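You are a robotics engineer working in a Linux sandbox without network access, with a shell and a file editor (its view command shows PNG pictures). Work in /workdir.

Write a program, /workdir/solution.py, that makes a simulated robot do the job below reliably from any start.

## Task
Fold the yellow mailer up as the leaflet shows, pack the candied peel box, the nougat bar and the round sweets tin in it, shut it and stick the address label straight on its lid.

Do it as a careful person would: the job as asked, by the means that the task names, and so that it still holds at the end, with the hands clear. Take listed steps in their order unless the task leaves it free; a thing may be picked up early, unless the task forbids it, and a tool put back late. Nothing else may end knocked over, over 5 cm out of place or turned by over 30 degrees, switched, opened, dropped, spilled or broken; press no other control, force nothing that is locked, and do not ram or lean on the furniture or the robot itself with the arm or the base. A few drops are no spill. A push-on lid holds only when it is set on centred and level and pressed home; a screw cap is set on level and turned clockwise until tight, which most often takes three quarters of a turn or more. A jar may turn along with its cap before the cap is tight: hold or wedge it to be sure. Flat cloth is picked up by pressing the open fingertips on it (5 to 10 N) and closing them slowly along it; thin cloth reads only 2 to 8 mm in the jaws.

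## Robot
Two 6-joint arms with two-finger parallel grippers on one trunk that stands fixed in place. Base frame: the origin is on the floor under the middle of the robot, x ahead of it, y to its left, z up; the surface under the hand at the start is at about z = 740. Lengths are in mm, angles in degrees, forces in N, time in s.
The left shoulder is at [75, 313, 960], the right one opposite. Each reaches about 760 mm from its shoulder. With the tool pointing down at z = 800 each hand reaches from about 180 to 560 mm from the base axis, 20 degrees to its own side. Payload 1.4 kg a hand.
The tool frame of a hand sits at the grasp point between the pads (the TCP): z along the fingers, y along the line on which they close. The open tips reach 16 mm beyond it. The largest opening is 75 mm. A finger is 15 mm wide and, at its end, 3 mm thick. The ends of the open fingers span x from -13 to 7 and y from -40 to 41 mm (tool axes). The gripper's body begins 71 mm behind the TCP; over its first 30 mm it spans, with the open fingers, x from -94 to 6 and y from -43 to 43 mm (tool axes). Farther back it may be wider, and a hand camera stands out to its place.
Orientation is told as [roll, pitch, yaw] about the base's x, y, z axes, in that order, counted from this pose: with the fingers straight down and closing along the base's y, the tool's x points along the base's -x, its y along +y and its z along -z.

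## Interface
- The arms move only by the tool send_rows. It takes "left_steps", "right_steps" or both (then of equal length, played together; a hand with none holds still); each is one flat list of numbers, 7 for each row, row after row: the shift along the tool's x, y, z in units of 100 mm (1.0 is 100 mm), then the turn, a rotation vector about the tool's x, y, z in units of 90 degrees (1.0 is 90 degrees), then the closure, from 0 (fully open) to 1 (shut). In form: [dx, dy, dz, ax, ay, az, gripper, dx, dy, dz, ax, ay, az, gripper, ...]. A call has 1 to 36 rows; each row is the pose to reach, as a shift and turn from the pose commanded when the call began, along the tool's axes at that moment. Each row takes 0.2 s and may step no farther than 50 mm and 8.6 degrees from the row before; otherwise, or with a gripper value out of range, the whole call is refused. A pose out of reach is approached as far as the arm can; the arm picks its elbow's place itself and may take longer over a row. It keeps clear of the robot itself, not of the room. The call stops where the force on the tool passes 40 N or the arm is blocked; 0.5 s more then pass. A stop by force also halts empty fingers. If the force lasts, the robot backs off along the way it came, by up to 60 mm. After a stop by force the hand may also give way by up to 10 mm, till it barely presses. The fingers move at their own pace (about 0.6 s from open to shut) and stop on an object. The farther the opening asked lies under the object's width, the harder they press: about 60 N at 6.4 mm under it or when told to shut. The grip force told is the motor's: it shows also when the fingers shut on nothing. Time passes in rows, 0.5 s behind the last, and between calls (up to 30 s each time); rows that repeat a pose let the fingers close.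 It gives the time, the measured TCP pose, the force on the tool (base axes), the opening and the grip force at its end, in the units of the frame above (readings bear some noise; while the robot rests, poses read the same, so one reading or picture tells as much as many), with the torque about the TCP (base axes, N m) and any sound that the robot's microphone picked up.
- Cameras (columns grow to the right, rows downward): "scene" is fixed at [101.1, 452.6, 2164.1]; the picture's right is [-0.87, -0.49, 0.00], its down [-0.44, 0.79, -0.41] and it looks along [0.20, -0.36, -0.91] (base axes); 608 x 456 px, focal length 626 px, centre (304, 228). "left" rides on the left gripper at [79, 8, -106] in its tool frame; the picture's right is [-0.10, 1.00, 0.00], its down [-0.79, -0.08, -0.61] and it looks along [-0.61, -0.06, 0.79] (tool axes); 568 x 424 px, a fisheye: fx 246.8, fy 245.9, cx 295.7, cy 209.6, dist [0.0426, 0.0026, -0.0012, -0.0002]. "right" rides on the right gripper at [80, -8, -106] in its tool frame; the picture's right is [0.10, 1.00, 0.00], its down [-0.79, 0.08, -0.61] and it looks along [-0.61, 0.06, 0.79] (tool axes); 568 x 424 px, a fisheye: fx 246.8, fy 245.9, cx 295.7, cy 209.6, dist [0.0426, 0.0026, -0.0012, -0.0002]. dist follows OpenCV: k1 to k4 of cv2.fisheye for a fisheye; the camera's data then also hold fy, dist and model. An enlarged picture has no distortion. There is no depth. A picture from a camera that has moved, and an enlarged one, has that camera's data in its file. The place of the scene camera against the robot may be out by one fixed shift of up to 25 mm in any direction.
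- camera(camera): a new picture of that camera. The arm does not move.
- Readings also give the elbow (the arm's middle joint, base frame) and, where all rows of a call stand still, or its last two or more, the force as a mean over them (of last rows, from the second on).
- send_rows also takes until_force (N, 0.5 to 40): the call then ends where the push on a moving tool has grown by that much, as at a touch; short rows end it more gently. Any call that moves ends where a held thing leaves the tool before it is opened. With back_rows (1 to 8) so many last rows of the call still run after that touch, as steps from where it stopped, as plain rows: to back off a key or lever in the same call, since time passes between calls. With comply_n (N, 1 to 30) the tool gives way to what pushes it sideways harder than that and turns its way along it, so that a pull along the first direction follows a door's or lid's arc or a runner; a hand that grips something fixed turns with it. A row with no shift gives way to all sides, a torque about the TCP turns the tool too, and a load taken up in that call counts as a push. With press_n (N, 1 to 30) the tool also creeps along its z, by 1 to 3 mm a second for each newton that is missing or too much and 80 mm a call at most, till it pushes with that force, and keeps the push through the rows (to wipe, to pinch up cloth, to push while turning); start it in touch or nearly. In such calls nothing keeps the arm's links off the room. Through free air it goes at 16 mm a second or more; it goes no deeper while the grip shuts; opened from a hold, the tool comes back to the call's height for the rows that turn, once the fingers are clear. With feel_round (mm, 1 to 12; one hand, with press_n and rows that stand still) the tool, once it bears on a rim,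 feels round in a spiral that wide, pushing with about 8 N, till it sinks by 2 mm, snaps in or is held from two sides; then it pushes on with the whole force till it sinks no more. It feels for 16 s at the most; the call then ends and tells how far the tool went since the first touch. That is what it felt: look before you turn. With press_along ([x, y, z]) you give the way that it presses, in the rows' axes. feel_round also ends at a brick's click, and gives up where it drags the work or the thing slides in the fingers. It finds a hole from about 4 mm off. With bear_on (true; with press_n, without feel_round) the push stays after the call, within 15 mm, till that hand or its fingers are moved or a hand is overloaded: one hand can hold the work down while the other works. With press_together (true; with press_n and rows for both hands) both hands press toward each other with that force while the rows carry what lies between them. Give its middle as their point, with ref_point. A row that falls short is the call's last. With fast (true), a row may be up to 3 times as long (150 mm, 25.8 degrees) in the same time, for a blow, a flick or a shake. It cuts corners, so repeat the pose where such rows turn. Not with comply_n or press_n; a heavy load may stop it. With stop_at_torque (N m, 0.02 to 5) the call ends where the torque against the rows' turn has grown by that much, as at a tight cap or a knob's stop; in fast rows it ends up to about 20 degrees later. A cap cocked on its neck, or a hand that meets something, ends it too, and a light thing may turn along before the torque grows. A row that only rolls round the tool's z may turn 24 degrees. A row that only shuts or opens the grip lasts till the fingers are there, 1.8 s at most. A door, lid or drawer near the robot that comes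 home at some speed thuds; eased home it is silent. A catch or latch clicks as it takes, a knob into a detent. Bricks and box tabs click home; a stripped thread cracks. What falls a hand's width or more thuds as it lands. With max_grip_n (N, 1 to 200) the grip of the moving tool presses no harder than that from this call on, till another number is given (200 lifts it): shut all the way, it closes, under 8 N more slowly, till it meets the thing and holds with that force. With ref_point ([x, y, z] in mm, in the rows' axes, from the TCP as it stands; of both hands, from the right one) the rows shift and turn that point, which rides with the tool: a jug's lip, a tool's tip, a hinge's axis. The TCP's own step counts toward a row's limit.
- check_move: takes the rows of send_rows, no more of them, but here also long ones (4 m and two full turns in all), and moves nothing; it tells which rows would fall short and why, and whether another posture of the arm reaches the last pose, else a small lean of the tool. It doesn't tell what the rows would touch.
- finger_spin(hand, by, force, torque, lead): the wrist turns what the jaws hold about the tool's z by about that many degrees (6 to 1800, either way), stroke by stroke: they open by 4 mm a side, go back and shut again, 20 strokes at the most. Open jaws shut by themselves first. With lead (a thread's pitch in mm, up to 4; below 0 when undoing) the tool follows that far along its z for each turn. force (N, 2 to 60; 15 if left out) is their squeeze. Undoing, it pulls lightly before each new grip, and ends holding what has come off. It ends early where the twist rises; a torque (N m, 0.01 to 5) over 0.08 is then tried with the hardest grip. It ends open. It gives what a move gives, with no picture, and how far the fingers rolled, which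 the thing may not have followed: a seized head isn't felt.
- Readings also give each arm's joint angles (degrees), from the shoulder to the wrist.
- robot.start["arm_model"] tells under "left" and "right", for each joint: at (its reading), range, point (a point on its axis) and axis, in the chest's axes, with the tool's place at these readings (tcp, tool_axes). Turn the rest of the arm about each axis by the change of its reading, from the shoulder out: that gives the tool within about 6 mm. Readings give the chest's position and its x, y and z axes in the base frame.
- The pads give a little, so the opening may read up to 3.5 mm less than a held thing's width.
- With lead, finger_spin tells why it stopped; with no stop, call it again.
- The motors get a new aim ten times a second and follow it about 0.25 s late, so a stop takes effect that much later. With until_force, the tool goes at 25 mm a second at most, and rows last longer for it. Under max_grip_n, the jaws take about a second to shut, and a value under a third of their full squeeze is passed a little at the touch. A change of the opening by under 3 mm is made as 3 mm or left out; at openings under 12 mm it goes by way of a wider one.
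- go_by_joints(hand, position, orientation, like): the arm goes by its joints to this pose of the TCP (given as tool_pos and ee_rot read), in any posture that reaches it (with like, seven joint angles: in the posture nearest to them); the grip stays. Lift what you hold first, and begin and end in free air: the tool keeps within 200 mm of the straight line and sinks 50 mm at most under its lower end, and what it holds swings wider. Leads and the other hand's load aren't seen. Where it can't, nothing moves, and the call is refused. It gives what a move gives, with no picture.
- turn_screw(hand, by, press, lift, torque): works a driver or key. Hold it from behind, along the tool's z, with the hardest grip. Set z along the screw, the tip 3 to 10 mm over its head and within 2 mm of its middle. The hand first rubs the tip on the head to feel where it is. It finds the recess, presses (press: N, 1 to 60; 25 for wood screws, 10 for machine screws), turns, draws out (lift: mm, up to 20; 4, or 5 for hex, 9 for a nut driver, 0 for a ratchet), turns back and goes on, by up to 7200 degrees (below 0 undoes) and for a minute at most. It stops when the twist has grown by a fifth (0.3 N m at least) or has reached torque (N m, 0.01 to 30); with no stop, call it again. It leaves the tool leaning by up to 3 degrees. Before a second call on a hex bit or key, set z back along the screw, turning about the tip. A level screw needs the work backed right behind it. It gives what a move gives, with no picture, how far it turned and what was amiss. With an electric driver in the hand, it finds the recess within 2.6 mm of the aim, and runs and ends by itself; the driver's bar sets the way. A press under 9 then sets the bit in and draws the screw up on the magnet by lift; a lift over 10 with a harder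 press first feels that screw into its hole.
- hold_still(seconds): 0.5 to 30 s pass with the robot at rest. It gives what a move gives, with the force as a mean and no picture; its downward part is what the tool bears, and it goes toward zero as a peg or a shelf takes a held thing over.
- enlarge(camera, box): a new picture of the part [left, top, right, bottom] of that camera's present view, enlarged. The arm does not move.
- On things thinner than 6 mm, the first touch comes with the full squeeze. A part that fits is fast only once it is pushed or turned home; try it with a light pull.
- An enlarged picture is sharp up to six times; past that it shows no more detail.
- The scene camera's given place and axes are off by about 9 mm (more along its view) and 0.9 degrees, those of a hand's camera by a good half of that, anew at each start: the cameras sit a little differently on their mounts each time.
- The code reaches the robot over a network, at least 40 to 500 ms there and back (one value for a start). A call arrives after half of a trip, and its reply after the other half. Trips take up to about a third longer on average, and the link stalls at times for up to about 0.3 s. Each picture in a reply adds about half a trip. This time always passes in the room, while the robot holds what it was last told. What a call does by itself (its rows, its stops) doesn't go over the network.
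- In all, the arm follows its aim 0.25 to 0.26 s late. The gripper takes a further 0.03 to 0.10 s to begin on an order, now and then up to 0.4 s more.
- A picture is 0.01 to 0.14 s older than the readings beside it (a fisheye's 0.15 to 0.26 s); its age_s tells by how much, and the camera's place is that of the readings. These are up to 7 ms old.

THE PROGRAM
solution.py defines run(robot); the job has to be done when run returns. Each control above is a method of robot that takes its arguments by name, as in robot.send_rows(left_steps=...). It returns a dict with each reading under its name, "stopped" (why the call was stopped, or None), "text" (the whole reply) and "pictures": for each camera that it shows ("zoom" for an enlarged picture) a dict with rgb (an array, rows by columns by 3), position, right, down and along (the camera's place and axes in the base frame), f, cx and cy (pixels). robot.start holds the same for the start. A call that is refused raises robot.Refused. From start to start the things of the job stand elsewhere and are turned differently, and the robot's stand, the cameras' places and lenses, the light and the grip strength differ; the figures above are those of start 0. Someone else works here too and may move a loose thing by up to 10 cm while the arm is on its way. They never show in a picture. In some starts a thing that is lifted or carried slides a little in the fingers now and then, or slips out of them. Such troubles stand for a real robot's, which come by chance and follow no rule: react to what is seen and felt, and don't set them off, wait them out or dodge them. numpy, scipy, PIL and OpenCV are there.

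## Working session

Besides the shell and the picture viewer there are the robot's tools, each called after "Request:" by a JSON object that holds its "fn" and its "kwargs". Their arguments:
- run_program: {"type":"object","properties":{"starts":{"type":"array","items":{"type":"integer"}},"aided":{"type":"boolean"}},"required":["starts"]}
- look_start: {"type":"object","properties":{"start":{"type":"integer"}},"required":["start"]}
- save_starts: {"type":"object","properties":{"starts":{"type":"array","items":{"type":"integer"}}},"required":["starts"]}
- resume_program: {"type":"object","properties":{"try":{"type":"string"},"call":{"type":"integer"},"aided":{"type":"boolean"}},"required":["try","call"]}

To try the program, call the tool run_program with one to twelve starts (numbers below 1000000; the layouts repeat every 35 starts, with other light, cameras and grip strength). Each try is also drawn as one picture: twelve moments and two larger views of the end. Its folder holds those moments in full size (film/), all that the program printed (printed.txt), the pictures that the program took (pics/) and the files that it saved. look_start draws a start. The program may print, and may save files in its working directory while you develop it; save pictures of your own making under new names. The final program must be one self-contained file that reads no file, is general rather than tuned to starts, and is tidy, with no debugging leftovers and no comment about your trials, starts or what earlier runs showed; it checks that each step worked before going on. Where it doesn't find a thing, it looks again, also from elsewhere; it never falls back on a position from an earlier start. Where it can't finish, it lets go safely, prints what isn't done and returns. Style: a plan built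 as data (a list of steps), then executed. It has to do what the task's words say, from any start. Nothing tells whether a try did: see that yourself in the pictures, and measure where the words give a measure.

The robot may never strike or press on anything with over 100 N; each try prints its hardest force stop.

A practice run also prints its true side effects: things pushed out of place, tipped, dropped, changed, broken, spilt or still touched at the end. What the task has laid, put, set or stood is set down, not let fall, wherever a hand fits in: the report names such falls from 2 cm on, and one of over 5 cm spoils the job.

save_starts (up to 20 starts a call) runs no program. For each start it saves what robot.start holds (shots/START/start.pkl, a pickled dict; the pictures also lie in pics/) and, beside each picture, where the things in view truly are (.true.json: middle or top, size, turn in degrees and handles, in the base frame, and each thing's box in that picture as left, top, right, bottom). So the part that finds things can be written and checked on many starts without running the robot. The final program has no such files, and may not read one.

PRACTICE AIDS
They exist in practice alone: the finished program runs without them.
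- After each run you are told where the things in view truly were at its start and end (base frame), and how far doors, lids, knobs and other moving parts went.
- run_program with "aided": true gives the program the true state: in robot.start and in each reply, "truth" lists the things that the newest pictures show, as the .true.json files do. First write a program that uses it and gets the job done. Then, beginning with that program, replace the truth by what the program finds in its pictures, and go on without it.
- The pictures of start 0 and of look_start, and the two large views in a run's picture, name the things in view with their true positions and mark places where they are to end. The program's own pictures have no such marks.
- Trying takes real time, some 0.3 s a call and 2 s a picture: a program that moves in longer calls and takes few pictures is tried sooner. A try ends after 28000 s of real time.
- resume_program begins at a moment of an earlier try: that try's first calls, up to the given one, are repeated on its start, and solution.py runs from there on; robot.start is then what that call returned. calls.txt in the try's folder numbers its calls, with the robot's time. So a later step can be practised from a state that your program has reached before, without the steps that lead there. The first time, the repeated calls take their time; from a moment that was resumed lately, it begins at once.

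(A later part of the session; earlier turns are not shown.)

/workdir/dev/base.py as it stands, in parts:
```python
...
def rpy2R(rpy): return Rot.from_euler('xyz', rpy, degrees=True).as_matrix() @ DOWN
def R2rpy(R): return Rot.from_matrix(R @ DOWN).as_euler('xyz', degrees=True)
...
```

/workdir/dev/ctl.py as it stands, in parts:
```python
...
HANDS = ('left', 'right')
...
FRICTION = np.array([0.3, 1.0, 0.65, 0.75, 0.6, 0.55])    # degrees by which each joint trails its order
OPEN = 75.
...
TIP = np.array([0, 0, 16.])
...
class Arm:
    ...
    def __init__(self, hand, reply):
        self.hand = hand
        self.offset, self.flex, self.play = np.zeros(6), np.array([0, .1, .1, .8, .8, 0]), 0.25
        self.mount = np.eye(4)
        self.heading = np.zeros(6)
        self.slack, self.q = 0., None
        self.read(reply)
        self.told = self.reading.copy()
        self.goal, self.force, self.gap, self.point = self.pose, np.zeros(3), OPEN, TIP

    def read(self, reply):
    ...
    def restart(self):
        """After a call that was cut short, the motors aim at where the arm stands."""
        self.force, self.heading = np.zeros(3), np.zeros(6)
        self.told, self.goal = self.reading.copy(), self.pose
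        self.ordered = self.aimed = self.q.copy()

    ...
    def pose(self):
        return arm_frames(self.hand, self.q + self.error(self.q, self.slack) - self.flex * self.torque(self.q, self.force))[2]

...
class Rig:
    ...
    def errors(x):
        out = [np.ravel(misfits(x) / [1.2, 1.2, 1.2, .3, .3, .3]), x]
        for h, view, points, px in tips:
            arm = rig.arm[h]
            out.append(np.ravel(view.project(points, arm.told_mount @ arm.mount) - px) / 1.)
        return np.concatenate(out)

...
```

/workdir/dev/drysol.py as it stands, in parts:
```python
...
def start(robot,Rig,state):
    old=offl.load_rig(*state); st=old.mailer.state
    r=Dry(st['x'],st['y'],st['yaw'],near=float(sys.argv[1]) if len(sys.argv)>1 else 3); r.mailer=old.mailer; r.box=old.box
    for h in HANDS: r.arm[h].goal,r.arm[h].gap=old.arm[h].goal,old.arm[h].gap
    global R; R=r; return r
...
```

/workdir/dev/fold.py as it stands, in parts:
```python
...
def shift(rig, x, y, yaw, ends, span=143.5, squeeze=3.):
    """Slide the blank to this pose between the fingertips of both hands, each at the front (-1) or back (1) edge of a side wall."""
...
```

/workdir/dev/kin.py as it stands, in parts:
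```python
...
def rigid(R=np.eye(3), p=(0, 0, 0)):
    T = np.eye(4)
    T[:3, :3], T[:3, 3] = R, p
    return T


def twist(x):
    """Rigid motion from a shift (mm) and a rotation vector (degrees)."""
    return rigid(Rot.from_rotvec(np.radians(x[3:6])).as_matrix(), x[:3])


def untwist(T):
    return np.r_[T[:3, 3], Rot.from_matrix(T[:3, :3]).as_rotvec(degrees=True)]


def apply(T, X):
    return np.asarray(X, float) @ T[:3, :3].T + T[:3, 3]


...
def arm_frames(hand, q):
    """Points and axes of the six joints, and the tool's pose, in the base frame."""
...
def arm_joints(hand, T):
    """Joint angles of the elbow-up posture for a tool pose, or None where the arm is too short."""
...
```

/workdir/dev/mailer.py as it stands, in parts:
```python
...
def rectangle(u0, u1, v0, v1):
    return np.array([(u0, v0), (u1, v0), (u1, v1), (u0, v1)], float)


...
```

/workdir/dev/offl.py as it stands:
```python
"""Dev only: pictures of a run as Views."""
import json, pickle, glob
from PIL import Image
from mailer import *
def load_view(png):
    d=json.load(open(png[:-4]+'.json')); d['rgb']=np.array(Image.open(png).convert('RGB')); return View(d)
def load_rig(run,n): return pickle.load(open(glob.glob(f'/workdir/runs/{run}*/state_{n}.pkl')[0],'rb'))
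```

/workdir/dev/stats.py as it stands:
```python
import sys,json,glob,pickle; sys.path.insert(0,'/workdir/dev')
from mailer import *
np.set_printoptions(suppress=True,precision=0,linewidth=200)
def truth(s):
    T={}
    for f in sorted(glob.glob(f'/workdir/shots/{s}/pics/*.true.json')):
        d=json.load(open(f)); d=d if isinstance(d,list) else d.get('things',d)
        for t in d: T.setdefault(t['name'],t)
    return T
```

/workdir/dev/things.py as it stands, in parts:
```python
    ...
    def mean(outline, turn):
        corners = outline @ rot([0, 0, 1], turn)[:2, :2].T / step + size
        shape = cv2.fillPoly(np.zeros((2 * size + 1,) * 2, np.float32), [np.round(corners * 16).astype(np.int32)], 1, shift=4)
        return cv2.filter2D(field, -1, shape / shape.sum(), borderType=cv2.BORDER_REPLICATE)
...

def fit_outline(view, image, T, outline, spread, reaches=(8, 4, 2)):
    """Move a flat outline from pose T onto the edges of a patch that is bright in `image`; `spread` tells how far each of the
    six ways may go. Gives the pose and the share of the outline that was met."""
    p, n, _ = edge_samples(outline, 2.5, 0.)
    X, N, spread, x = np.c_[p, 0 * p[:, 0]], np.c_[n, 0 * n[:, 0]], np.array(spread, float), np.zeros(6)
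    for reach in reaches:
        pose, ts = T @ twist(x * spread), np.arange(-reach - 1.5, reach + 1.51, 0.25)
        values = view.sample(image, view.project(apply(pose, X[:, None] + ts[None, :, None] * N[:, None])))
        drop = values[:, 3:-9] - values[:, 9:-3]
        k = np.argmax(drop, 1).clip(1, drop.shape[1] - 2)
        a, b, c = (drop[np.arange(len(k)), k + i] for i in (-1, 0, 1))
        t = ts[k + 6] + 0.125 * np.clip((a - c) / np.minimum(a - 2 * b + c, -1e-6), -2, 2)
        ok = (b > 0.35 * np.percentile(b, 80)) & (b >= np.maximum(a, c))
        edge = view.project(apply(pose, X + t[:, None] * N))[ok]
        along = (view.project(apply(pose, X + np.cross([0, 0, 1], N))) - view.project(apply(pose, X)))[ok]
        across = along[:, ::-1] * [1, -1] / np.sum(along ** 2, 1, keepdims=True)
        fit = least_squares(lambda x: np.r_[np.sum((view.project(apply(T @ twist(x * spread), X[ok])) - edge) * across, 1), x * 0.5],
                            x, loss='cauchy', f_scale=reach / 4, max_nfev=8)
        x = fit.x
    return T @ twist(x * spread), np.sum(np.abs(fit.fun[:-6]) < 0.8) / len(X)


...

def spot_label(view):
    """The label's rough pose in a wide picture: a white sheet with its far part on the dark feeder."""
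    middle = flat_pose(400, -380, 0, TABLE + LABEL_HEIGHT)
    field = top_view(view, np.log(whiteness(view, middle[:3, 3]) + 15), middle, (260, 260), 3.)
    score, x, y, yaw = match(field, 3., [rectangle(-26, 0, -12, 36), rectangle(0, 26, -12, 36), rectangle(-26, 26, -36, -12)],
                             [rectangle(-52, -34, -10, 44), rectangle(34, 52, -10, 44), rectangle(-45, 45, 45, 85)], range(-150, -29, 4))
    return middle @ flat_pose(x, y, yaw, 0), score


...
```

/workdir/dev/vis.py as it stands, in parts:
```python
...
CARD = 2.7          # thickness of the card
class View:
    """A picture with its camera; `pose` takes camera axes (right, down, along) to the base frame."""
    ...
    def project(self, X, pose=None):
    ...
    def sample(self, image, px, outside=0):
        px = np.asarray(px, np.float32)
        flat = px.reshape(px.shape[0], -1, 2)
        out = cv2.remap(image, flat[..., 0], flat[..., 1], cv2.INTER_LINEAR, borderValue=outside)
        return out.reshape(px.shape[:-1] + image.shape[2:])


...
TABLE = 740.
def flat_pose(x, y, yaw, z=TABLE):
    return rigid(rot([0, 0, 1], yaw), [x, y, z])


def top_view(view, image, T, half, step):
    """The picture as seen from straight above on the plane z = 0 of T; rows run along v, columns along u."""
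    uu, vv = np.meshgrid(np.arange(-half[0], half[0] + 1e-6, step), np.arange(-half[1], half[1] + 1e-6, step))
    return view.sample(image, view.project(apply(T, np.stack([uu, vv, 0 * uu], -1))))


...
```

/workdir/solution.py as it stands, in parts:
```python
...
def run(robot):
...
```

```bash
cd /workdir; python3 - <<'EOF'
s=open('dev/ctl.py').read()
s=s.replace("""        self.goal, self.force, self.gap, self.point = self.pose, np.zeros(3), OPEN, TIP
""","""        self.force, self.gap, self.point = np.zeros(3), OPEN, TIP
        self.restart()
""").replace("""        self.read(reply)
        self.told = self.reading.copy()
""","""        self.read(reply)
""")
open('dev/ctl.py','w').write(s)
EOF
python3 - <<'EOF'
import pickle
d=pickle.load(open('/workdir/shots/1/start.pkl','rb'))
print({k:(v if k not in('pictures','arm_model','text','truth') else type(v)) for k,v in d.items() if 'right' not in k})
print({k:v for k,v in d['pictures']['left'].items() if k!='rgb'})
EOF
cat > dev/fake.py <<'EOF'
"""Dev only: an ideal robot whose pictures are the start's scene picture, as if painted on the table. Catches Python errors."""
import sys, pickle, os; sys.path[:0]=['/workdir/dev','/workdir']
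from ctl import *
from stats import truth
class Fake:
    class Refused(Exception): pass
    def __init__(s,n):
        s.start=pickle.load(open(f'/workdir/shots/{n}/start.pkl','rb')); s.start['truth']=list(truth(n).values()); s.now={k:v for k,v in s.start.items() if k!='pictures'}
        s.now.update(text='',stopped=None); s.T={h:rigid(rpy2R(s.start[h+'_ee_rot']),s.start[h+'_tool_pos']) for h in HANDS}
        s.views={c:View(p) for c,p in s.start['pictures'].items()}; s.mount={h:inv(s.T[h])@s.views[h].told for h in HANDS}; s.q={h:arm_joints(h,s.T[h]) for h in HANDS}; s.at=dict(s.T)
    def send_rows(s,**k):
        for h in HANDS:
            if h+'_steps' in k:
                rows=np.reshape(k[h+'_steps'],(-1,7)); assert len(rows)<=36
                for r in rows:
                    T=s.T[h]@twist(r[:6]*[100,100,100,90,90,90]); q=arm_joints(h,T); s.q[h]=np.clip(s.q[h],q-FRICTION,q+FRICTION)
                s.T[h]=T; T=s.at[h]=arm_frames(h,s.q[h])[2]
                s.now.update({h+'_tool_pos':T[:3,3],h+'_ee_rot':R2rpy(T[:3,:3]),h+'_grip_width':75*(1-r[6]),h+'_joint angles':np.insert(s.q[h],2,0)})
        s.now['time_s']+=len(rows)*.2+.7
        return dict(s.now)
    def hold_still(s,seconds): s.now['time_s']+=seconds; return dict(s.now)
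    def shot(s,camera,box=None):
        v=s.views[camera]; pose=v.told if camera=='scene' else s.at[camera]@s.mount[camera]; H,W=v.rgb.shape[:2]; f,c=v.f[0],v.centre+.5
        if box is not None: k=min(W/(box[2]-box[0]),H/(box[3]-box[1])); f,c=f*k,(c-box[:2])*k; W,H=int((box[2]-box[0])*k),int((box[3]-box[1])*k)
        uu,vv=np.meshgrid(np.arange(W)+.5,np.arange(H)+.5); d=np.stack([(uu-c[0])/f,(vv-c[1])/f,1+0*uu],-1)@pose[:3,:3].T
        X=pose[:3,3]+d*((TABLE+CARD-pose[2,3])/np.minimum(d[...,2:],-1e-3)); S=s.views['scene']
        return dict(rgb=S.sample(S.rgb,S.project(X)),position=pose[:3,3],right=pose[:3,0],down=pose[:3,1],along=pose[:3,2],f=f,cx=c[0],cy=c[1])
    def camera(s,camera): return {**s.now,'pictures':{camera:s.shot(camera)}}
    def enlarge(s,camera,box): return {**s.now,'pictures':{'zoom':s.shot(camera,np.array(box))}}
if __name__=='__main__':
    os.chdir('/tmp'); import solution; solution.run(Fake(int(sys.argv[1]))); print(open('/tmp/log.txt').read()[-1500:])
EOF
python3 dev/fake.py 9
```

```text
{'stopped': None, 'text': <class 'str'>, 'time_s': 0.0, 'left_tool_pos': [306.9, 248.1, 1025.9], 'left_ee_rot': [-0.5, -0.2, -0.2], 'left_force': [-1.0, -1.1, -1.0], 'left_wrist_torque': [-0.04, 0.0, -0.02], 'left_grip_width': 75.0, 'left_grasp_force': 0.0, 'left_joint angles': [9.9, 5.7, 0.0, 88.2, 85.9, 89.5, 9.7], 'left_elbow': [105.0, 292.2, 1223.1], 'chest position': [0.1, -0.1, 960.1], 'chest axes': [[1.0, 0.0, 0.0], [0.0, 1.0, 0.0], [0.0, 0.0, 1.0]], 'pictures': <class 'dict'>, 'arm_model': <class 'dict'>}
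{'position': array([ 228.5,  256.6, 1131.5]), 'right': array([ 0.1001,  0.9949, -0.0098]), 'down': array([ 0.7846, -0.0729,  0.6157]), 'along': array([ 0.6119, -0.0693, -0.7879]), 'f': 246.8, 'cx': 295.7, 'cy': 209.6, 'fy': 245.9, 'dist': array([ 0.0426,  0.0026, -0.0012, -0.0002]), 'model': 'fisheye', 'age_s': 0.239}
!17 send_rows None ['']
   !18 camera None ['']
   !19 send_rows None ['']
   !20 camera None ['']
   !21 send_rows None ['']
   !22 camera None ['']
   !23 send_rows None ['']
   !24 send_rows None ['']
   !25 camera None ['']
   !26 enlarge None ['']
   !27 send_rows None ['']
   !28 camera None ['']
   !29 enlarge None ['']
   !30 send_rows None ['']
   !31 camera None ['']
   !32 enlarge None ['']
   !33 send_rows None ['']
   !34 camera None ['']
   !35 send_rows None ['']
   !36 camera None ['']
   !37 send_rows None ['']
   !38 camera None ['']
   !39 send_rows None ['']
   !40 camera None ['']
   !41 send_rows None ['']
   !42 camera None ['']
   !43 send_rows None ['']
misfit [  1.7  21.8   3.4   2.9   7.1 201.1   8.1   3.5   5.4   0.9   5.9] ['l', 'l', 'l', 'l', 'l', 'l', 'l', 'r', 'r', 'r', 'r'] 0
   !44 enlarge None ['']
split (np.float32(0.4566571), np.float64(0.08485651214128034), np.float64(59.15))
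   !45 enlarge None ['']
45 SEE blank (4, 283) 0.1s x=416.3 y=24.3 yaw=-80.0 | box=435,34,-83,t0
==  call 45 t=74.10000000000001 box=435,34,-83,t0
   !46 camera None ['']
   !47 enlarge None ['']
   !48 enlarge None ['']
   !49 send_rows None ['']
   !50 send_rows None ['']
   !51 hold_still None ['']
   !52 camera None ['']
   !53 send_rows None ['']
   !54 send_rows None ['']
   !55 hold_still None ['']
   !56 camera None ['']
   !57 send_rows None ['']
   !58 send_rows None ['']
   !59 hold_still None ['']
   !60 camera None ['']
ended 07:36:23 2.0584490299224854
```

```bash
cd /workdir; sed -i "s/s.now.update(text='',stopped=None)/s.now.update(text='time_s',stopped=None)/" dev/fake.py
```

```text
(no output)
```

Request:
{"fn": "run_program", "kwargs": {"starts": [1,4,8], "aided": true}}

```text
start 1: the program ran to its end; ended at 97 s after 53 calls; force stops 0; side effects: none; picture: runs/052_start1/film.png
truly, at the start (base frame, mm): yellow mailer middle [364.0, -58.0, 741.0], turned -70.0 degrees; candied peel box middle [401.0, 362.0, 757.0], turned -128.0 degrees; yellow mailer inside top [368.0, -56.0, 743.0], turned -70.0 degrees; nougat bar middle [467.0, 317.0, 757.0], turned -121.0 degrees; round sweets tin middle [335.0, 407.0, 757.0], turned -124.0 degrees; address label middle [409.0, -397.0, 815.0], turned -105.0 degrees; yellow mailer front wall middle [279.0, -88.0, 741.0], turned to 0.0 degrees (shut 90.0, open 0.0); yellow mailer right front ear middle [317.0, -190.0, 741.0], turned to -0.0 degrees (shut 90.0, open 0.0); yellow mailer right outer wall middle [407.0, -175.0, 741.0], turned to -0.0 degrees (shut 90.0, open 0.0); yellow mailer left front ear middle [243.0, 15.0, 741.0], turned to -0.0 degrees (shut 90.0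, open 0.0); yellow mailer back wall middle [449.0, -27.0, 741.0], turned to -0.0 degrees (shut 90.0, open 0.0); yellow mailer right wall top middle [420.0, -213.0, 741.0], turned to 0.0 degrees (shut 90.0, open 0.0); yellow mailer left outer wall middle [322.0, 60.0, 741.0], turned to -0.0 degrees (shut 90.0, open 0.0); yellow mailer right back ear middle [485.0, -130.0, 741.0], turned to 0.0 degrees (shut 90.0, open 0.0); yellow mailer right inner wall middle [433.0, -250.0, 741.0], turned to 0.0 degrees (shut 90.0, open 0.0); yellow mailer left back ear middle [411.0, 75.0, 741.0], turned to 0.0 degrees (shut 90.0, open 0.0)
truly, at the end (base frame, mm): yellow mailer middle [364.0, -58.0, 741.0], turned -70.0 degrees; candied peel box middle [401.0, 362.0, 757.0], turned -128.0 degrees; yellow mailer inside top [368.0, -56.0, 743.0], turned -70.0 degrees; nougat bar middle [467.0, 317.0, 757.0], turned -121.0 degrees; round sweets tin middle [335.0, 407.0, 757.0], turned -124.0 degrees; address label middle [409.0, -397.0, 815.0], turned -105.0 degrees; order board middle [401.0, 362.0, 744.0], turned -124.0 degrees; lemon-print tea towel middle [680.0, 278.0, 763.0], its own corners [[633.0, 389.0, 741.0], [685.0, 330.0, 741.0], [797.0, 236.0, 741.0], [610.0, 323.0, 741.0]], 19% lying open; yellow mailer left lid wing middle [497.0, 101.0, 741.0], turned to 0.0 degrees (shut 90.0, open 0.0); yellow mailer left back ear middle [411.0, 75.0, 741.0], turned to 0.0 degrees (shut 90.0, open 0.0); yellow mailer left inner wall middle [295.0, 134.0, 741.0], turned to 0.0 degrees (shut 90.0, open 0.0); yellow mailer left wall top middle [308.0, 97.0, 741.0], turned to 0.0 degrees (shut 90.0, open 0.0); label feeder middle [451.0, -409.0, 777.0], turned -105.0 degrees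; yellow mailer left outer wall middle [322.0, 60.0, 741.0], turned to -0.0 degrees (shut 90.0, open 0.0); yellow mailer tuck flap middle [613.0, 32.0, 741.0], turned to -0.0 degrees (shut 90.0, open 0.0); yellow mailer lid middle [533.0, 3.0, 741.0], turned to -0.0 degrees (shut 90.0, open 0.0)
truly, parts that move: yellow mailer front wall turns from 90 (shut) to 0 (open) degrees: 0 at the start, 0 to 0 on the way, 0 at the end; yellow mailer right front ear turns from 90 (shut) to 0 (open) degrees: -0 at the start, -0 to -0 on the way, -0 at the end; yellow mailer right outer wall turns from 90 (shut) to 0 (open) degrees: -0 at the start, -0 to -0 on the way, -0 at the end; yellow mailer left front ear turns from 90 (shut) to 0 (open) degrees: -0 at the start, -0 to -0 on the way, -0 at the end; yellow mailer back wall turns from 90 (shut) to 0 (open) degrees: -0 at the start, -0 to -0 on the way, -0 at the end; yellow mailer right wall top turns from 90 (shut) to 0 (open) degrees: 0 at the start, 0 to 0 on the way, 0 at the end; yellow mailer left outer wall turns from 90 (shut) to 0 (open) degrees: -0 at the start, -0 to -0 on the way, -0 at the end; yellow mailer right back ear turns from 90 (shut) to 0 (open) degrees: 0 at the start, 0 to 0 on the way, 0 at the end

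start 4: the program ran to its end; ended at 83 s after 54 calls; force stops 0; side effects: none; picture: runs/052_start4/film.png
truly, at the start (base frame, mm): yellow mailer middle [312.0, 138.0, 741.0], turned -106.0 degrees; candied peel box middle [298.0, 523.0, 757.0], turned -96.0 degrees; yellow mailer inside top [316.0, 137.0, 743.0], turned -106.0 degrees; nougat bar middle [378.0, 520.0, 757.0], turned -89.0 degrees; round sweets tin middle [218.0, 526.0, 757.0], turned -92.0 degrees; address label middle [332.0, -235.0, 815.0], turned -85.0 degrees; yellow mailer right outer wall middle [278.0, 18.0, 741.0], turned to -0.0 degrees (shut 90.0, open 0.0); yellow mailer right wall top middle [267.0, -20.0, 741.0], turned to 0.0 degrees (shut 90.0, open 0.0); yellow mailer right inner wall middle [256.0, -58.0, 741.0], turned to 0.0 degrees (shut 90.0, open 0.0); yellow mailer right front ear middle [197.0, 58.0, 741.0], turned to -0.0 degrees (shut 90.0, open 0.0); yellow mailer right back ear middle [368.0, 9.0, 741.0], turned to 0.0 degrees (shut 90.0, open 0.0); yellow mailer front wall middle [226.0, 163.0, 741.0], turned to 0.0 degrees (shut 90.0, open 0.0); yellow mailer back wall middle [400.0, 114.0, 741.0], turned to -0.0 degrees (shut 90.0, open 0.0); order board middle [298.0, 523.0, 744.0], turned -92.0 degrees; yellow mailer right lid wing middle [456.0, -11.0, 741.0], turned to 0.0 degrees (shut 90.0, open 0.0); label feeder middle [375.0, -231.0, 777.0], turned -85.0 degrees
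truly, at the end (base frame, mm): yellow mailer middle [312.0, 138.0, 741.0], turned -106.0 degrees; candied peel box middle [298.0, 523.0, 757.0], turned -96.0 degrees; yellow mailer inside top [316.0, 137.0, 743.0], turned -106.0 degrees; nougat bar middle [378.0, 520.0, 757.0], turned -89.0 degrees; round sweets tin middle [218.0, 526.0, 757.0], turned -92.0 degrees; address label middle [332.0, -235.0, 815.0], turned -85.0 degrees; order board middle [298.0, 523.0, 744.0], turned -92.0 degrees; yellow mailer left inner wall middle [368.0, 335.0, 741.0], turned to 0.0 degrees (shut 90.0, open 0.0); yellow mailer left wall top middle [358.0, 297.0, 741.0], turned to 0.0 degrees (shut 90.0, open 0.0); lemon-print tea towel middle [630.0, 428.0, 763.0], its own corners [[583.0, 540.0, 741.0], [635.0, 480.0, 741.0], [747.0, 387.0, 741.0], [560.0, 473.0, 741.0]], 19% lying open; yellow mailer left outer wall middle [347.0, 259.0, 741.0], turned to -0.0 degrees (shut 90.0, open 0.0); yellow mailer left front ear middle [257.0, 268.0, 741.0], turned to -0.0 degrees (shut 90.0, open 0.0); yellow mailer left back ear middle [428.0, 219.0, 741.0], turned to 0.0 degrees (shut 90.0, open 0.0); label feeder middle [375.0, -231.0, 777.0], turned -85.0 degrees; yellow mailer left lid wing middle [513.0, 189.0, 741.0], turned to 0.0 degrees (shut 90.0, open 0.0); yellow mailer front wall middle [226.0, 163.0, 741.0], turned to 0.0 degrees (shut 90.0, open 0.0)
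truly, parts that move: yellow mailer right outer wall turns from 90 (shut) to 0 (open) degrees: -0 at the start, -0 to -0 on the way, -0 at the end; yellow mailer right wall top turns from 90 (shut) to 0 (open) degrees: 0 at the start, 0 to 0 on the way, 0 at the end; yellow mailer right inner wall turns from 90 (shut) to 0 (open) degrees: 0 at the start, 0 to 0 on the way, 0 at the end; yellow mailer right front ear turns from 90 (shut) to 0 (open) degrees: -0 at the start, -0 to -0 on the way, -0 at the end; yellow mailer right back ear turns from 90 (shut) to 0 (open) degrees: 0 at the start, 0 to 0 on the way, 0 at the end; yellow mailer front wall turns from 90 (shut) to 0 (open) degrees: 0 at the start, 0 to 0 on the way, 0 at the end; yellow mailer back wall turns from 90 (shut) to 0 (open) degrees: -0 at the start, -0 to -0 on the way, -0 at the end; yellow mailer right lid wing turns from 90 (shut) to 0 (open) degrees: 0 at the start, 0 to 0 on the way, 0 at the end

start 8: the program ran to its end; ended at 115 s after 63 calls; force stops 0; side effects: none; picture: runs/052_start8/film.png
truly, at the start (base frame, mm): yellow mailer middle [415.0, -6.0, 741.0], turned -105.0 degrees; candied peel box middle [537.0, 341.0, 757.0], turned -136.0 degrees; yellow mailer inside top [419.0, -7.0, 743.0], turned -105.0 degrees; nougat bar middle [596.0, 287.0, 757.0], turned -129.0 degrees; round sweets tin middle [478.0, 395.0, 757.0], turned -132.0 degrees; address label middle [448.0, -449.0, 815.0], turned -55.0 degrees; label feeder middle [483.0, -425.0, 777.0], turned -55.0 degrees; yellow mailer right inner wall middle [361.0, -203.0, 741.0], turned to 0.0 degrees (shut 90.0, open 0.0); yellow mailer right wall top middle [371.0, -165.0, 741.0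], turned to 0.0 degrees (shut 90.0, open 0.0); order board middle [537.0, 341.0, 744.0], turned -132.0 degrees; yellow mailer right outer wall middle [382.0, -127.0, 741.0], turned to -0.0 degrees (shut 90.0, open 0.0); yellow mailer right front ear middle [300.0, -88.0, 741.0], turned to -0.0 degrees (shut 90.0, open 0.0); yellow mailer right back ear middle [472.0, -135.0, 741.0], turned to 0.0 degrees (shut 90.0, open 0.0)
truly, at the end (base frame, mm): yellow mailer middle [415.0, -6.0, 741.0], turned -105.0 degrees; candied peel box middle [537.0, 341.0, 757.0], turned -136.0 degrees; yellow mailer inside top [419.0, -7.0, 743.0], turned -105.0 degrees; nougat bar middle [596.0, 287.0, 757.0], turned -129.0 degrees; round sweets tin middle [478.0, 395.0, 757.0], turned -132.0 degrees; address label middle [448.0, -449.0, 815.0], turned -55.0 degrees; order board middle [537.0, 341.0, 744.0], turned -132.0 degrees; yellow mailer left inner wall middle [469.0, 191.0, 741.0], turned to 0.0 degrees (shut 90.0, open 0.0); yellow mailer left wall top middle [458.0, 153.0, 741.0], turned to 0.0 degrees (shut 90.0, open 0.0); lemon-print tea towel middle [780.0, 278.0, 763.0], its own corners [[733.0, 390.0, 741.0], [785.0, 331.0, 741.0], [897.0, 237.0, 741.0], [710.0, 324.0, 741.0]], 19% lying open; yellow mailer left back ear middle [529.0, 75.0, 741.0], turned to 0.0 degrees (shut 90.0, open 0.0); yellow mailer left outer wall middle [448.0, 114.0, 741.0], turned to -0.0 degrees (shut 90.0, open 0.0); yellow mailer left lid wing middle [615.0, 47.0, 741.0], turned to 0.0 degrees (shut 90.0, open 0.0); yellow mailer left front ear middle [358.0, 122.0, 741.0], turned to -0.0 degrees (shut 90.0, open 0.0); yellow mailer back wall middle [502.0, -30.0, 741.0], turned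 to -0.0 degrees (shut 90.0, open 0.0); yellow mailer lid middle [588.0, -54.0, 741.0], turned to -0.0 degrees (shut 90.0, open 0.0)
truly, parts that move: yellow mailer right inner wall turns from 90 (shut) to 0 (open) degrees: 0 at the start, 0 to 0 on the way, 0 at the end; yellow mailer right wall top turns from 90 (shut) to 0 (open) degrees: 0 at the start, 0 to 0 on the way, 0 at the end; yellow mailer right outer wall turns from 90 (shut) to 0 (open) degrees: -0 at the start, -0 to -0 on the way, -0 at the end; yellow mailer right front ear turns from 90 (shut) to 0 (open) degrees: -0 at the start, -0 to -0 on the way, -0 at the end; yellow mailer right back ear turns from 90 (shut) to 0 (open) degrees: 0 at the start, 0 to 0 on the way, 0 at the end; yellow mailer left inner wall turns from 90 (shut) to 0 (open) degrees: 0 at the start, 0 to 0 on the way, 0 at the end; yellow mailer left front ear turns from 90 (shut) to 0 (open) degrees: -0 at the start, -0 to -0 on the way, -0 at the end; yellow mailer left outer wall turns from 90 (shut) to 0 (open) degrees: -0 at the start, -0 to -0 on the way, -0 at the end
```

```bash
cd /workdir; for d in runs/052*; do echo $d; cut -c1-200 $d/log.txt; done
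```

```text
runs/052_start1
began 07:36:44
misfit [2.3 1.5 1.3 2.  2.5 0.8 3.  2.3 1.1 3.7 1.8 2.1] ['l', 'l', 'l', 'l', 'l', 'l', 'r', 'r', 'r', 'r', 'r', 'r'] 2
split (np.float32(0.4891566), np.float64(0.11438155136268344), np.float64(67.55))
37 SEE blank (277, 304) 0.1s x=353.9 y=-64.7 yaw=-71.2 | box=364,-58,-70,t0
==  call 37 t=76.9 box=364,-58,-70,t0
ended 07:38:09 84.54821991920471
runs/052_start4
began 07:36:44
misfit [2.7 1.3 0.9 1.  2.6 1.6 4.1 1.9 1.1 2.4 2.3 2. ] ['l', 'l', 'l', 'l', 'l', 'l', 'r', 'r', 'r', 'r', 'r', 'r'] 2
split (np.float32(0.45746818), np.float64(0.09465648854961833), np.float64(53.199999999999996))
37 SEE blank (269, 283) 0.1s x=304.3 y=141.8 yaw=-104.9 | box=312,138,-106,t0
==  call 37 t=66.0 box=312,138,-106,t0
ended 07:37:59 75.48370361328125
runs/052_start8
began 07:36:45
misfit [2.2 1.6 1.4 3.3 2.4 1.5 2.6 2.  1.4 1.7 1.5 2.5 1.9 1.1 1.1 2.4] ['l', 'l', 'l', 'l', 'l', 'l', 'l', 'l', 'r', 'r', 'r', 'r', 'r', 'r', 'r', 'r'] 2
split (np.float32(0.4771892), np.float64(0.12051150895140664), np.float64(55.65))
45 SEE blank (275, 304) 0.1s x=420.9 y=11.3 yaw=-103.8 | box=415,-6,-105,t0
==  call 45 t=91.1 box=415,-6,-105,t0
ended 07:38:22 97.0197548866272
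```

```bash
cd /workdir
cat >> dev/offl.py <<'EOF'
def make_view(d):
    P=d['pose']; return View(dict(rgb=d['rgb'],right=P[:3,0],down=P[:3,1],along=P[:3,2],position=P[:3,3],f=d['f'][0],fy=d['f'][1],cx=d['centre'][0]+.5,cy=d['centre'][1]+.5,dist=d['dist']))
def load_views(folder):
    D,T=pickle.load(open(folder+'/views.pkl','rb')); return [(n,make_view(d)) for n,d in D],T
def sheet(ims,cols,size=(400,300),name='/workdir/pics/t.png'):
    ims=[cv2.resize(np.ascontiguousarray(i),size,interpolation=cv2.INTER_AREA) for i in ims]; ims+=[0*ims[0]]*(-len(ims)%cols)
    cv2.imwrite(name,np.vstack([np.hstack(ims[i:i+cols]) for i in range(0,len(ims),cols)])[:,:,::-1])
EOF
python3 - <<'EOF'
import sys; sys.path.insert(0,'/workdir/dev')
from offl import *
ims=[]
for f in sorted(glob.glob('/workdir/runs/052*')):
    V,T=load_views(f); ims+=[v.rgb for n,v in V if n in('scene','left half','right half','candied peel box')]
sheet(ims,4)
EOF
```

```text
(no output)
```

View /workdir/pics/t.png

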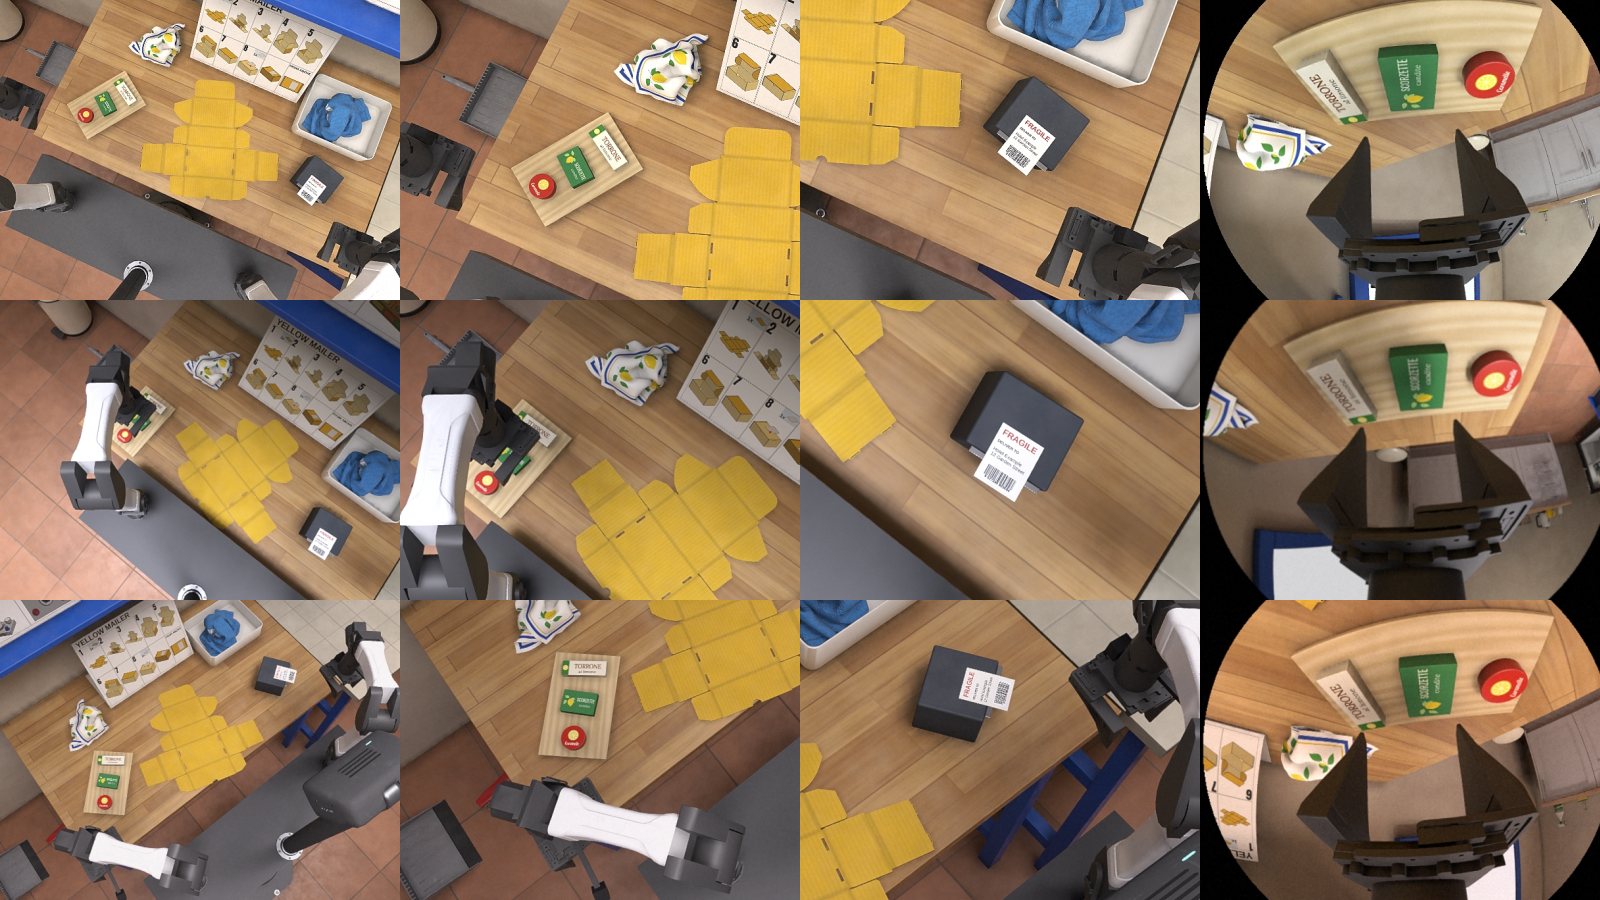

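```bash
cd /workdir; cat > /tmp/r.py <<'EOF'
import sys; sys.path.insert(0,'/workdir/dev')
from offl import *
ims=[]
for f in sorted(glob.glob('/workdir/runs/052*')):
    V,T=load_views(f); V=dict(V); rig=pickle.load(open(glob.glob(f+'/state*')[0],'rb')); m=T['yellow mailer']
    G=rig.box@inv(flat_pose(*m['centre'][:2],m['yaw']))
    for n in ('nougat bar','candied peel box','round sweets tin','address label'):
        t=T[n]; P=G@flat_pose(*t['centre'][:2],t['yaw'],t['foot_top_z'][1])
        v=V['right half'] if 'label' in n else V[n] if '4' in f[-2:] else V['left half']
        k=2 if 'label' in n else 1
        im=top_view(v,v.rgb,P,(66.6*k,50*k),k/3)[::-1].copy(); ims.append(im)
sheet(ims,4)
EOF
python3 /tmp/r.py
```

```text
(no output)
```

View /workdir/pics/t.png

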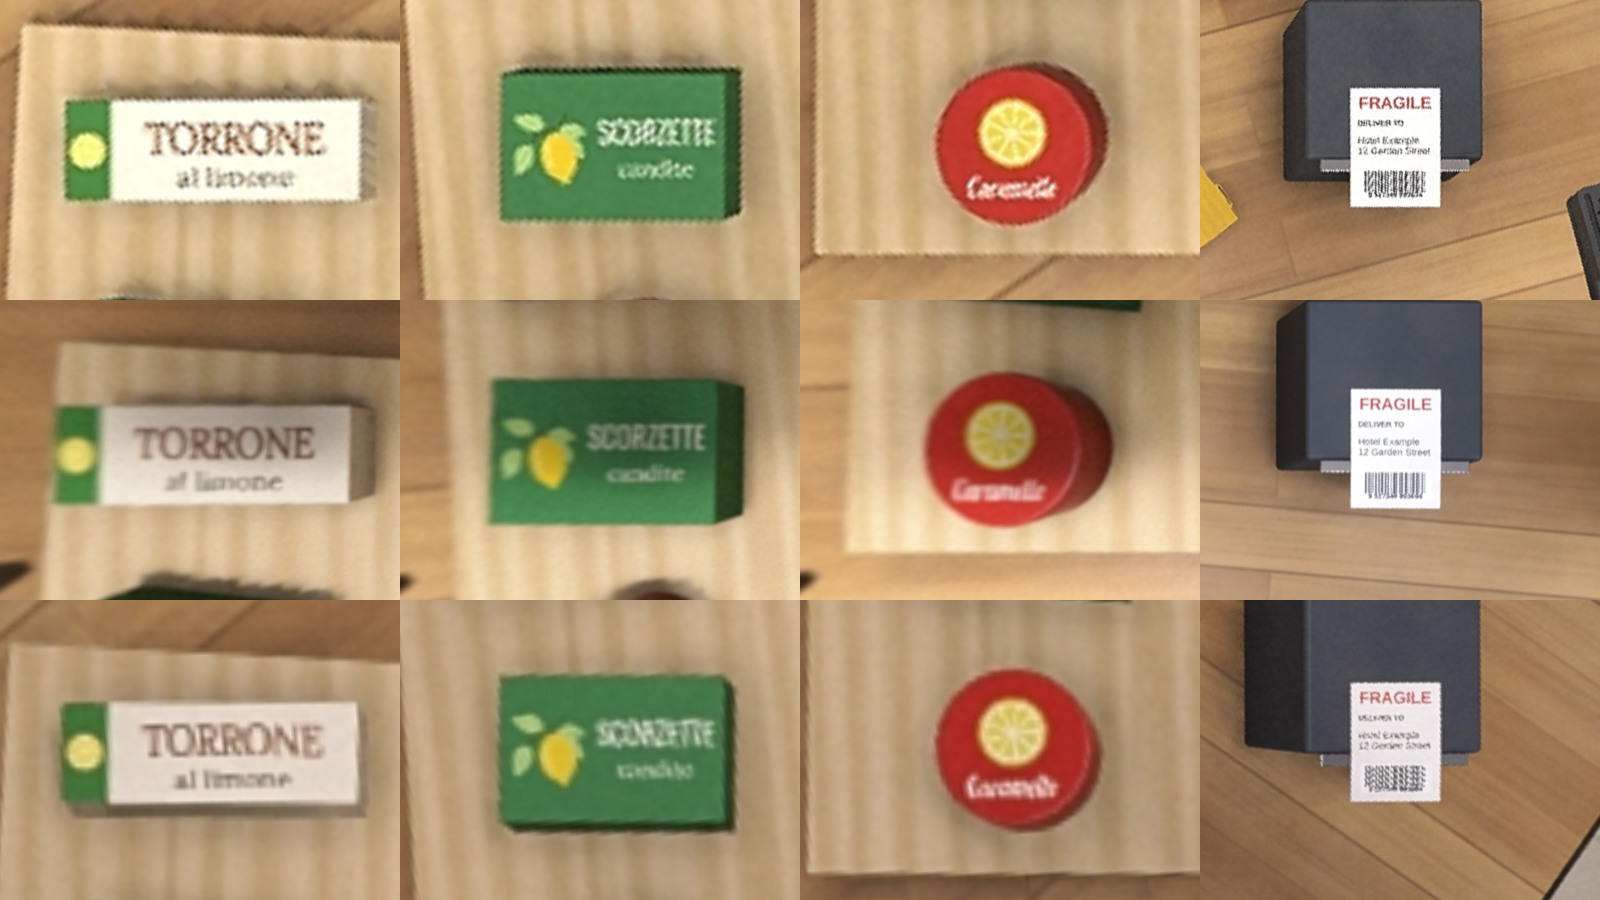

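```bash
cd /workdir; cp dev/things.py /tmp/things_old.py; python3 - <<'EOF'
old=open('/workdir/dev/things.py').read()
keep=old[old.index('def fit_outline'):old.index('def spot_label')]
new='''from mailer import *


def circle(u, v, radius):
    turns = np.linspace(0, 2 * np.pi, 24, endpoint=False)
    return np.c_[u + radius * np.cos(turns), v + radius * np.sin(turns)]


# How a thing looks from above: patches of colour, each painted over those before it. The first is its surroundings, the second its
# outline, and a patch without a colour may look anyhow. `top` is its height over the table, `depth` that of its sides.
Thing = namedtuple('Thing', 'name top depth patches')
BOARD_COLOUR = (200, 170, 130)
NOUGAT = Thing('nougat bar', 26, 17, [
    (BOARD_COLOUR, rectangle(-59, 59, -26, 26)), ((228, 215, 198), rectangle(-50, 50, -17, 17)), ((55, 130, 50), rectangle(-50, -34.7, -17, 17)),
    ((228, 215, 105), circle(-42.3, 0, 5.5)), ((190, 160, 142), rectangle(-22.5, 38, -1.3, 10)), ((195, 183, 165), rectangle(-12, 27, -12, -6))])
PEEL = Thing('candied peel box', 26, 17, [
    (BOARD_COLOUR, rectangle(-47, 47, -34, 34)), ((52, 122, 62), rectangle(-38, 38, -25, 25)), ((110, 160, 90), rectangle(-33, -10, -8, 11)),
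    ((228, 195, 45), circle(-17.4, -3.5, 7.5)), ((135, 172, 135), rectangle(-5, 34, 0, 10)), ((100, 152, 105), rectangle(2, 27, -10, -5))])
TIN = Thing('round sweets tin', 26, 17, [
    (BOARD_COLOUR, circle(0, 0, 35.5)), ((190, 36, 34), circle(0, 0, 26.5)), ((228, 205, 105), circle(0, 5.7, 11.4)),
    ((212, 125, 118), rectangle(-15, 15, -16.7, -10.5))])
BOARD = Thing('board', 9, 9, [
    ((175, 130, 85), rectangle(-91, 91, -136, 136)), (BOARD_COLOUR, rectangle(-75, 75, -120, 120)), (None, rectangle(-57, 57, -110, 104))])
LABEL = Thing('address label', 75, 0, [
    ((66, 68, 76), rectangle(-54, 54, -5, 92)), ((232, 228, 228), rectangle(-30, 30, -40, 40)), ((215, 150, 150), rectangle(-24, 24, 25.5, 34)),
    ((195, 190, 190), rectangle(-25, 22, -6, 7)), ((150, 147, 147), rectangle(-20.5, 20.5, -34, -15.5))])


def tones(rgb):
    """Colours as ratios, which light and a camera's cast only shift."""
    r, g, b = np.moveaxis(np.log(np.asarray(rgb, np.float32) + 20), -1, 0)
    return np.stack([r - g, b - g, 0.6 * g], -1)


def portrait(thing, step, turn=0., eye=(0, 0, 1)):
    """The thing's top as a picture, and which of its pixels count: not those in which an eye over there sees its sides."""
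    size = int(max(np.linalg.norm(outline, axis=1).max() for _, outline in thing.patches) / step) + 1
    outline = thing.patches[1][1]
    sides = cv2.convexHull(np.vstack([outline, outline + thing.depth * np.array(eye[:2]) / eye[2]]).astype(np.float32))[:, 0]
    picture, counts = np.full((6 * size + 3, 6 * size + 3, 3), thing.patches[0][0], np.float32), np.zeros((6 * size + 3,) * 2, np.float32)
    for k, (colour, patch) in enumerate([thing.patches[0], (thing.patches[1][0], sides), *thing.patches[1:]]):
        corners = [np.round((patch @ rot([0, 0, 1], turn)[:2, :2].T * 3 / step + 3 * size + 1) * 16).astype(np.int32)]
        cv2.fillPoly(counts, corners, float(bool(colour) and k != 1), shift=4)
        cv2.fillPoly(picture, corners, colour or thing.patches[1][0], shift=4)
    picture, counts = (cv2.resize(x, None, fx=1 / 3, fy=1 / 3, interpolation=cv2.INTER_AREA) for x in (picture, counts))
    return tones(cv2.GaussianBlur(picture, (0, 0), 0.7)), counts


def spot(view, thing, middle, half, turns=range(0, 360, 6), step=3.):
    """Where round `middle` the picture looks most like the thing."""
    plane = flat_pose(*middle, 0, TABLE + thing.top)
    field, best = tones(top_view(view, blurred(view, plane[:3, 3], 0.5 * step), plane, (half, half), step)), (-np.inf,)
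    for turn in turns:
        model, counts = portrait(thing, step, turn, (view.pose[:3, 3] - plane[:3, 3]) @ rot([0, 0, 1], turn))
        counts /= counts.sum()
        model -= np.tensordot(counts, model, 2)
        shared = sum(cv2.filter2D(field[..., c], -1, counts * model[..., c]) for c in range(3))
        spread = cv2.filter2D(np.sum(field ** 2, 2), -1, counts) - np.sum(cv2.filter2D(field, -1, counts) ** 2, 2)
        _, score, _, at = cv2.minMaxLoc(2 * shared / (spread + np.sum(counts[..., None] * model ** 2)))
        best = max(best, (score, *(np.array(at) * step - half), turn))
    return plane @ flat_pose(*best[1:], 0)


def blurred(view, at, width):
    return cv2.GaussianBlur(view.rgb.astype(np.float32), (0, 0), max(width * view.f[0] / np.linalg.norm(at - view.pose[:3, 3]), 0.4))


def fit_thing(view, thing, pose, rise=0.):
    """Lay the thing's portrait on the picture, starting from this pose; its height may change by about `rise`.
    Gives the pose of its top and the likeness, which is 1 at best."""
    for step in (3., 1.2):
        model, counts = portrait(thing, step, 0, apply(inv(pose), view.pose[:3, 3]))
        points = np.c_[(np.argwhere(counts > 0.5)[:, ::-1] - len(counts) // 2) * step, np.zeros(np.sum(counts > 0.5))][None]
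        model, field = model[counts > 0.5] - model[counts > 0.5].mean(0), tones(blurred(view, pose[:3, 3], 0.6 * step))

        def placed(x):
            return pose @ twist([10 * x[0], 10 * x[1], rise * x[2], 0, 0, 10 * x[3]])

        def colours(x):
            seen = view.sample(field, view.project(apply(placed(x), points)))[0]
            return seen - seen.mean(0)
        x = np.zeros(4)
        for _ in range(7):
            seen = colours(x)
            slopes = np.array([np.ravel(colours(x + d) - colours(x - d)) / 0.2 for d in 0.1 * np.eye(4)] + [np.ravel(model * c) for c in np.eye(3)])
            x -= np.clip(np.linalg.solve(slopes @ slopes.T + 1e-3 * len(seen) * np.diag([1, 1, 1, 1, 1e-3, 1e-3, 1e-3]) / 20, slopes @ seen.ravel())[:4], -0.4, 0.4)
        pose, seen = placed(x), colours(x)
    return pose, 2 * np.sum(seen * model) / (np.sum(seen ** 2) + np.sum(model ** 2))


'''+keep.rstrip()+'\n'
open('/workdir/dev/things.py','w').write(new)
EOF
cat > /tmp/r.py <<'EOF'
import sys,time; sys.path.insert(0,'/workdir/dev')
from offl import *
from things import *
np.set_printoptions(suppress=True,precision=1,linewidth=200)
for f in sorted(glob.glob('/workdir/runs/052*')):
    V,T=load_views(f); V=dict(V); rig=pickle.load(open(glob.glob(f+'/state*')[0],'rb')); m=T['yellow mailer']; T['board']=T['order board']
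    G=rig.box@inv(flat_pose(*m['centre'][:2],m['yaw']))
    for th in (NOUGAT,PEEL,TIN,BOARD,LABEL):
        t=T[th.name]; P=G@flat_pose(*t['centre'][:2],t['yaw'],740+th.top); s=f'{f[-2:]} {th.name[:6]:6}'
        t0=time.time(); A=spot(V['scene'],th,(420,-380 if th is LABEL else 400),300); t0=time.time()-t0
        E=lambda A:'(%.1f,%.1f,%.1f,%.1f)'%tuple(untwist(inv(P)@A)[[0,1,2,5]])
        try:
            B,q=fit_thing(V['right half' if th is LABEL else 'left half'],th,A); s+=f' {t0:.1f}s scene {E(B)} {q:.2f}'
        except Exception as e: s+=' '+str(e)[-60:]
        if th.name in V:
            t0=time.time(); v=V[th.name]; B,q=fit_thing(v,th,spot(v,th,P[:2,3],130),8); s+=f' hand {E(B)} {q:.2f} {time.time()-t0:.1f}s'
        print(s)
EOF
python3 /tmp/r.py
```

```text
t1 nougat 0.6s scene (4.8,-0.7,0.0,-0.4) 0.87 hand (-8.9,-3.0,-8.8,-0.0) 0.84 0.3s
t1 candie 0.6s scene (4.4,0.8,0.0,-0.1) 0.90 hand (-5.2,-3.8,-6.8,0.3) 0.91 0.3s
t1 round  0.5s scene (4.2,0.5,0.0,-0.1) 0.92 hand (-4.4,-4.5,-6.2,-0.9) 0.76 0.2s
t1 board  0.8s scene (4.4,-0.8,0.0,-0.0) 0.76
t1 addres 0.7s scene (-3.0,1.8,-0.0,0.1) 0.97
t4 nougat 0.6s scene (148.0,-90.4,0.0,-109.7) 0.42 hand (-2.7,-2.1,-2.9,0.1) 0.79 0.3s
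t4 candie 0.6s scene (5.7,0.8,0.0,-0.8) 0.31 hand (-5.4,-1.1,-5.4,0.0) 0.89 0.3s
t4 round  0.5s scene (2.3,1.1,0.0,0.2) 0.86 hand (-4.7,-0.7,-4.6,0.6) 0.92 0.2s
t4 board  0.8s scene (-163.8,-164.2,0.0,-58.1) 0.01
t4 addres 0.7s scene (-2.7,0.8,0.0,-0.2) 0.98
t8 nougat 0.6s scene (3.7,-0.8,0.0,0.1) 0.87 hand (-16.1,-4.9,-6.7,-0.3) 0.83 0.3s
t8 candie 0.6s scene (4.0,0.1,0.0,0.1) 0.91 hand (-8.3,-5.1,-4.8,0.3) 0.91 0.3s
t8 round  0.6s scene (4.3,0.5,0.0,-0.0) 0.94 hand (-5.7,-3.2,-2.3,0.3) 0.76 0.2s
t8 board  0.8s scene (3.9,1.2,0.0,-0.0) 0.81
t8 addres 0.7s scene (-2.4,5.1,0.0,0.1) 0.98
```

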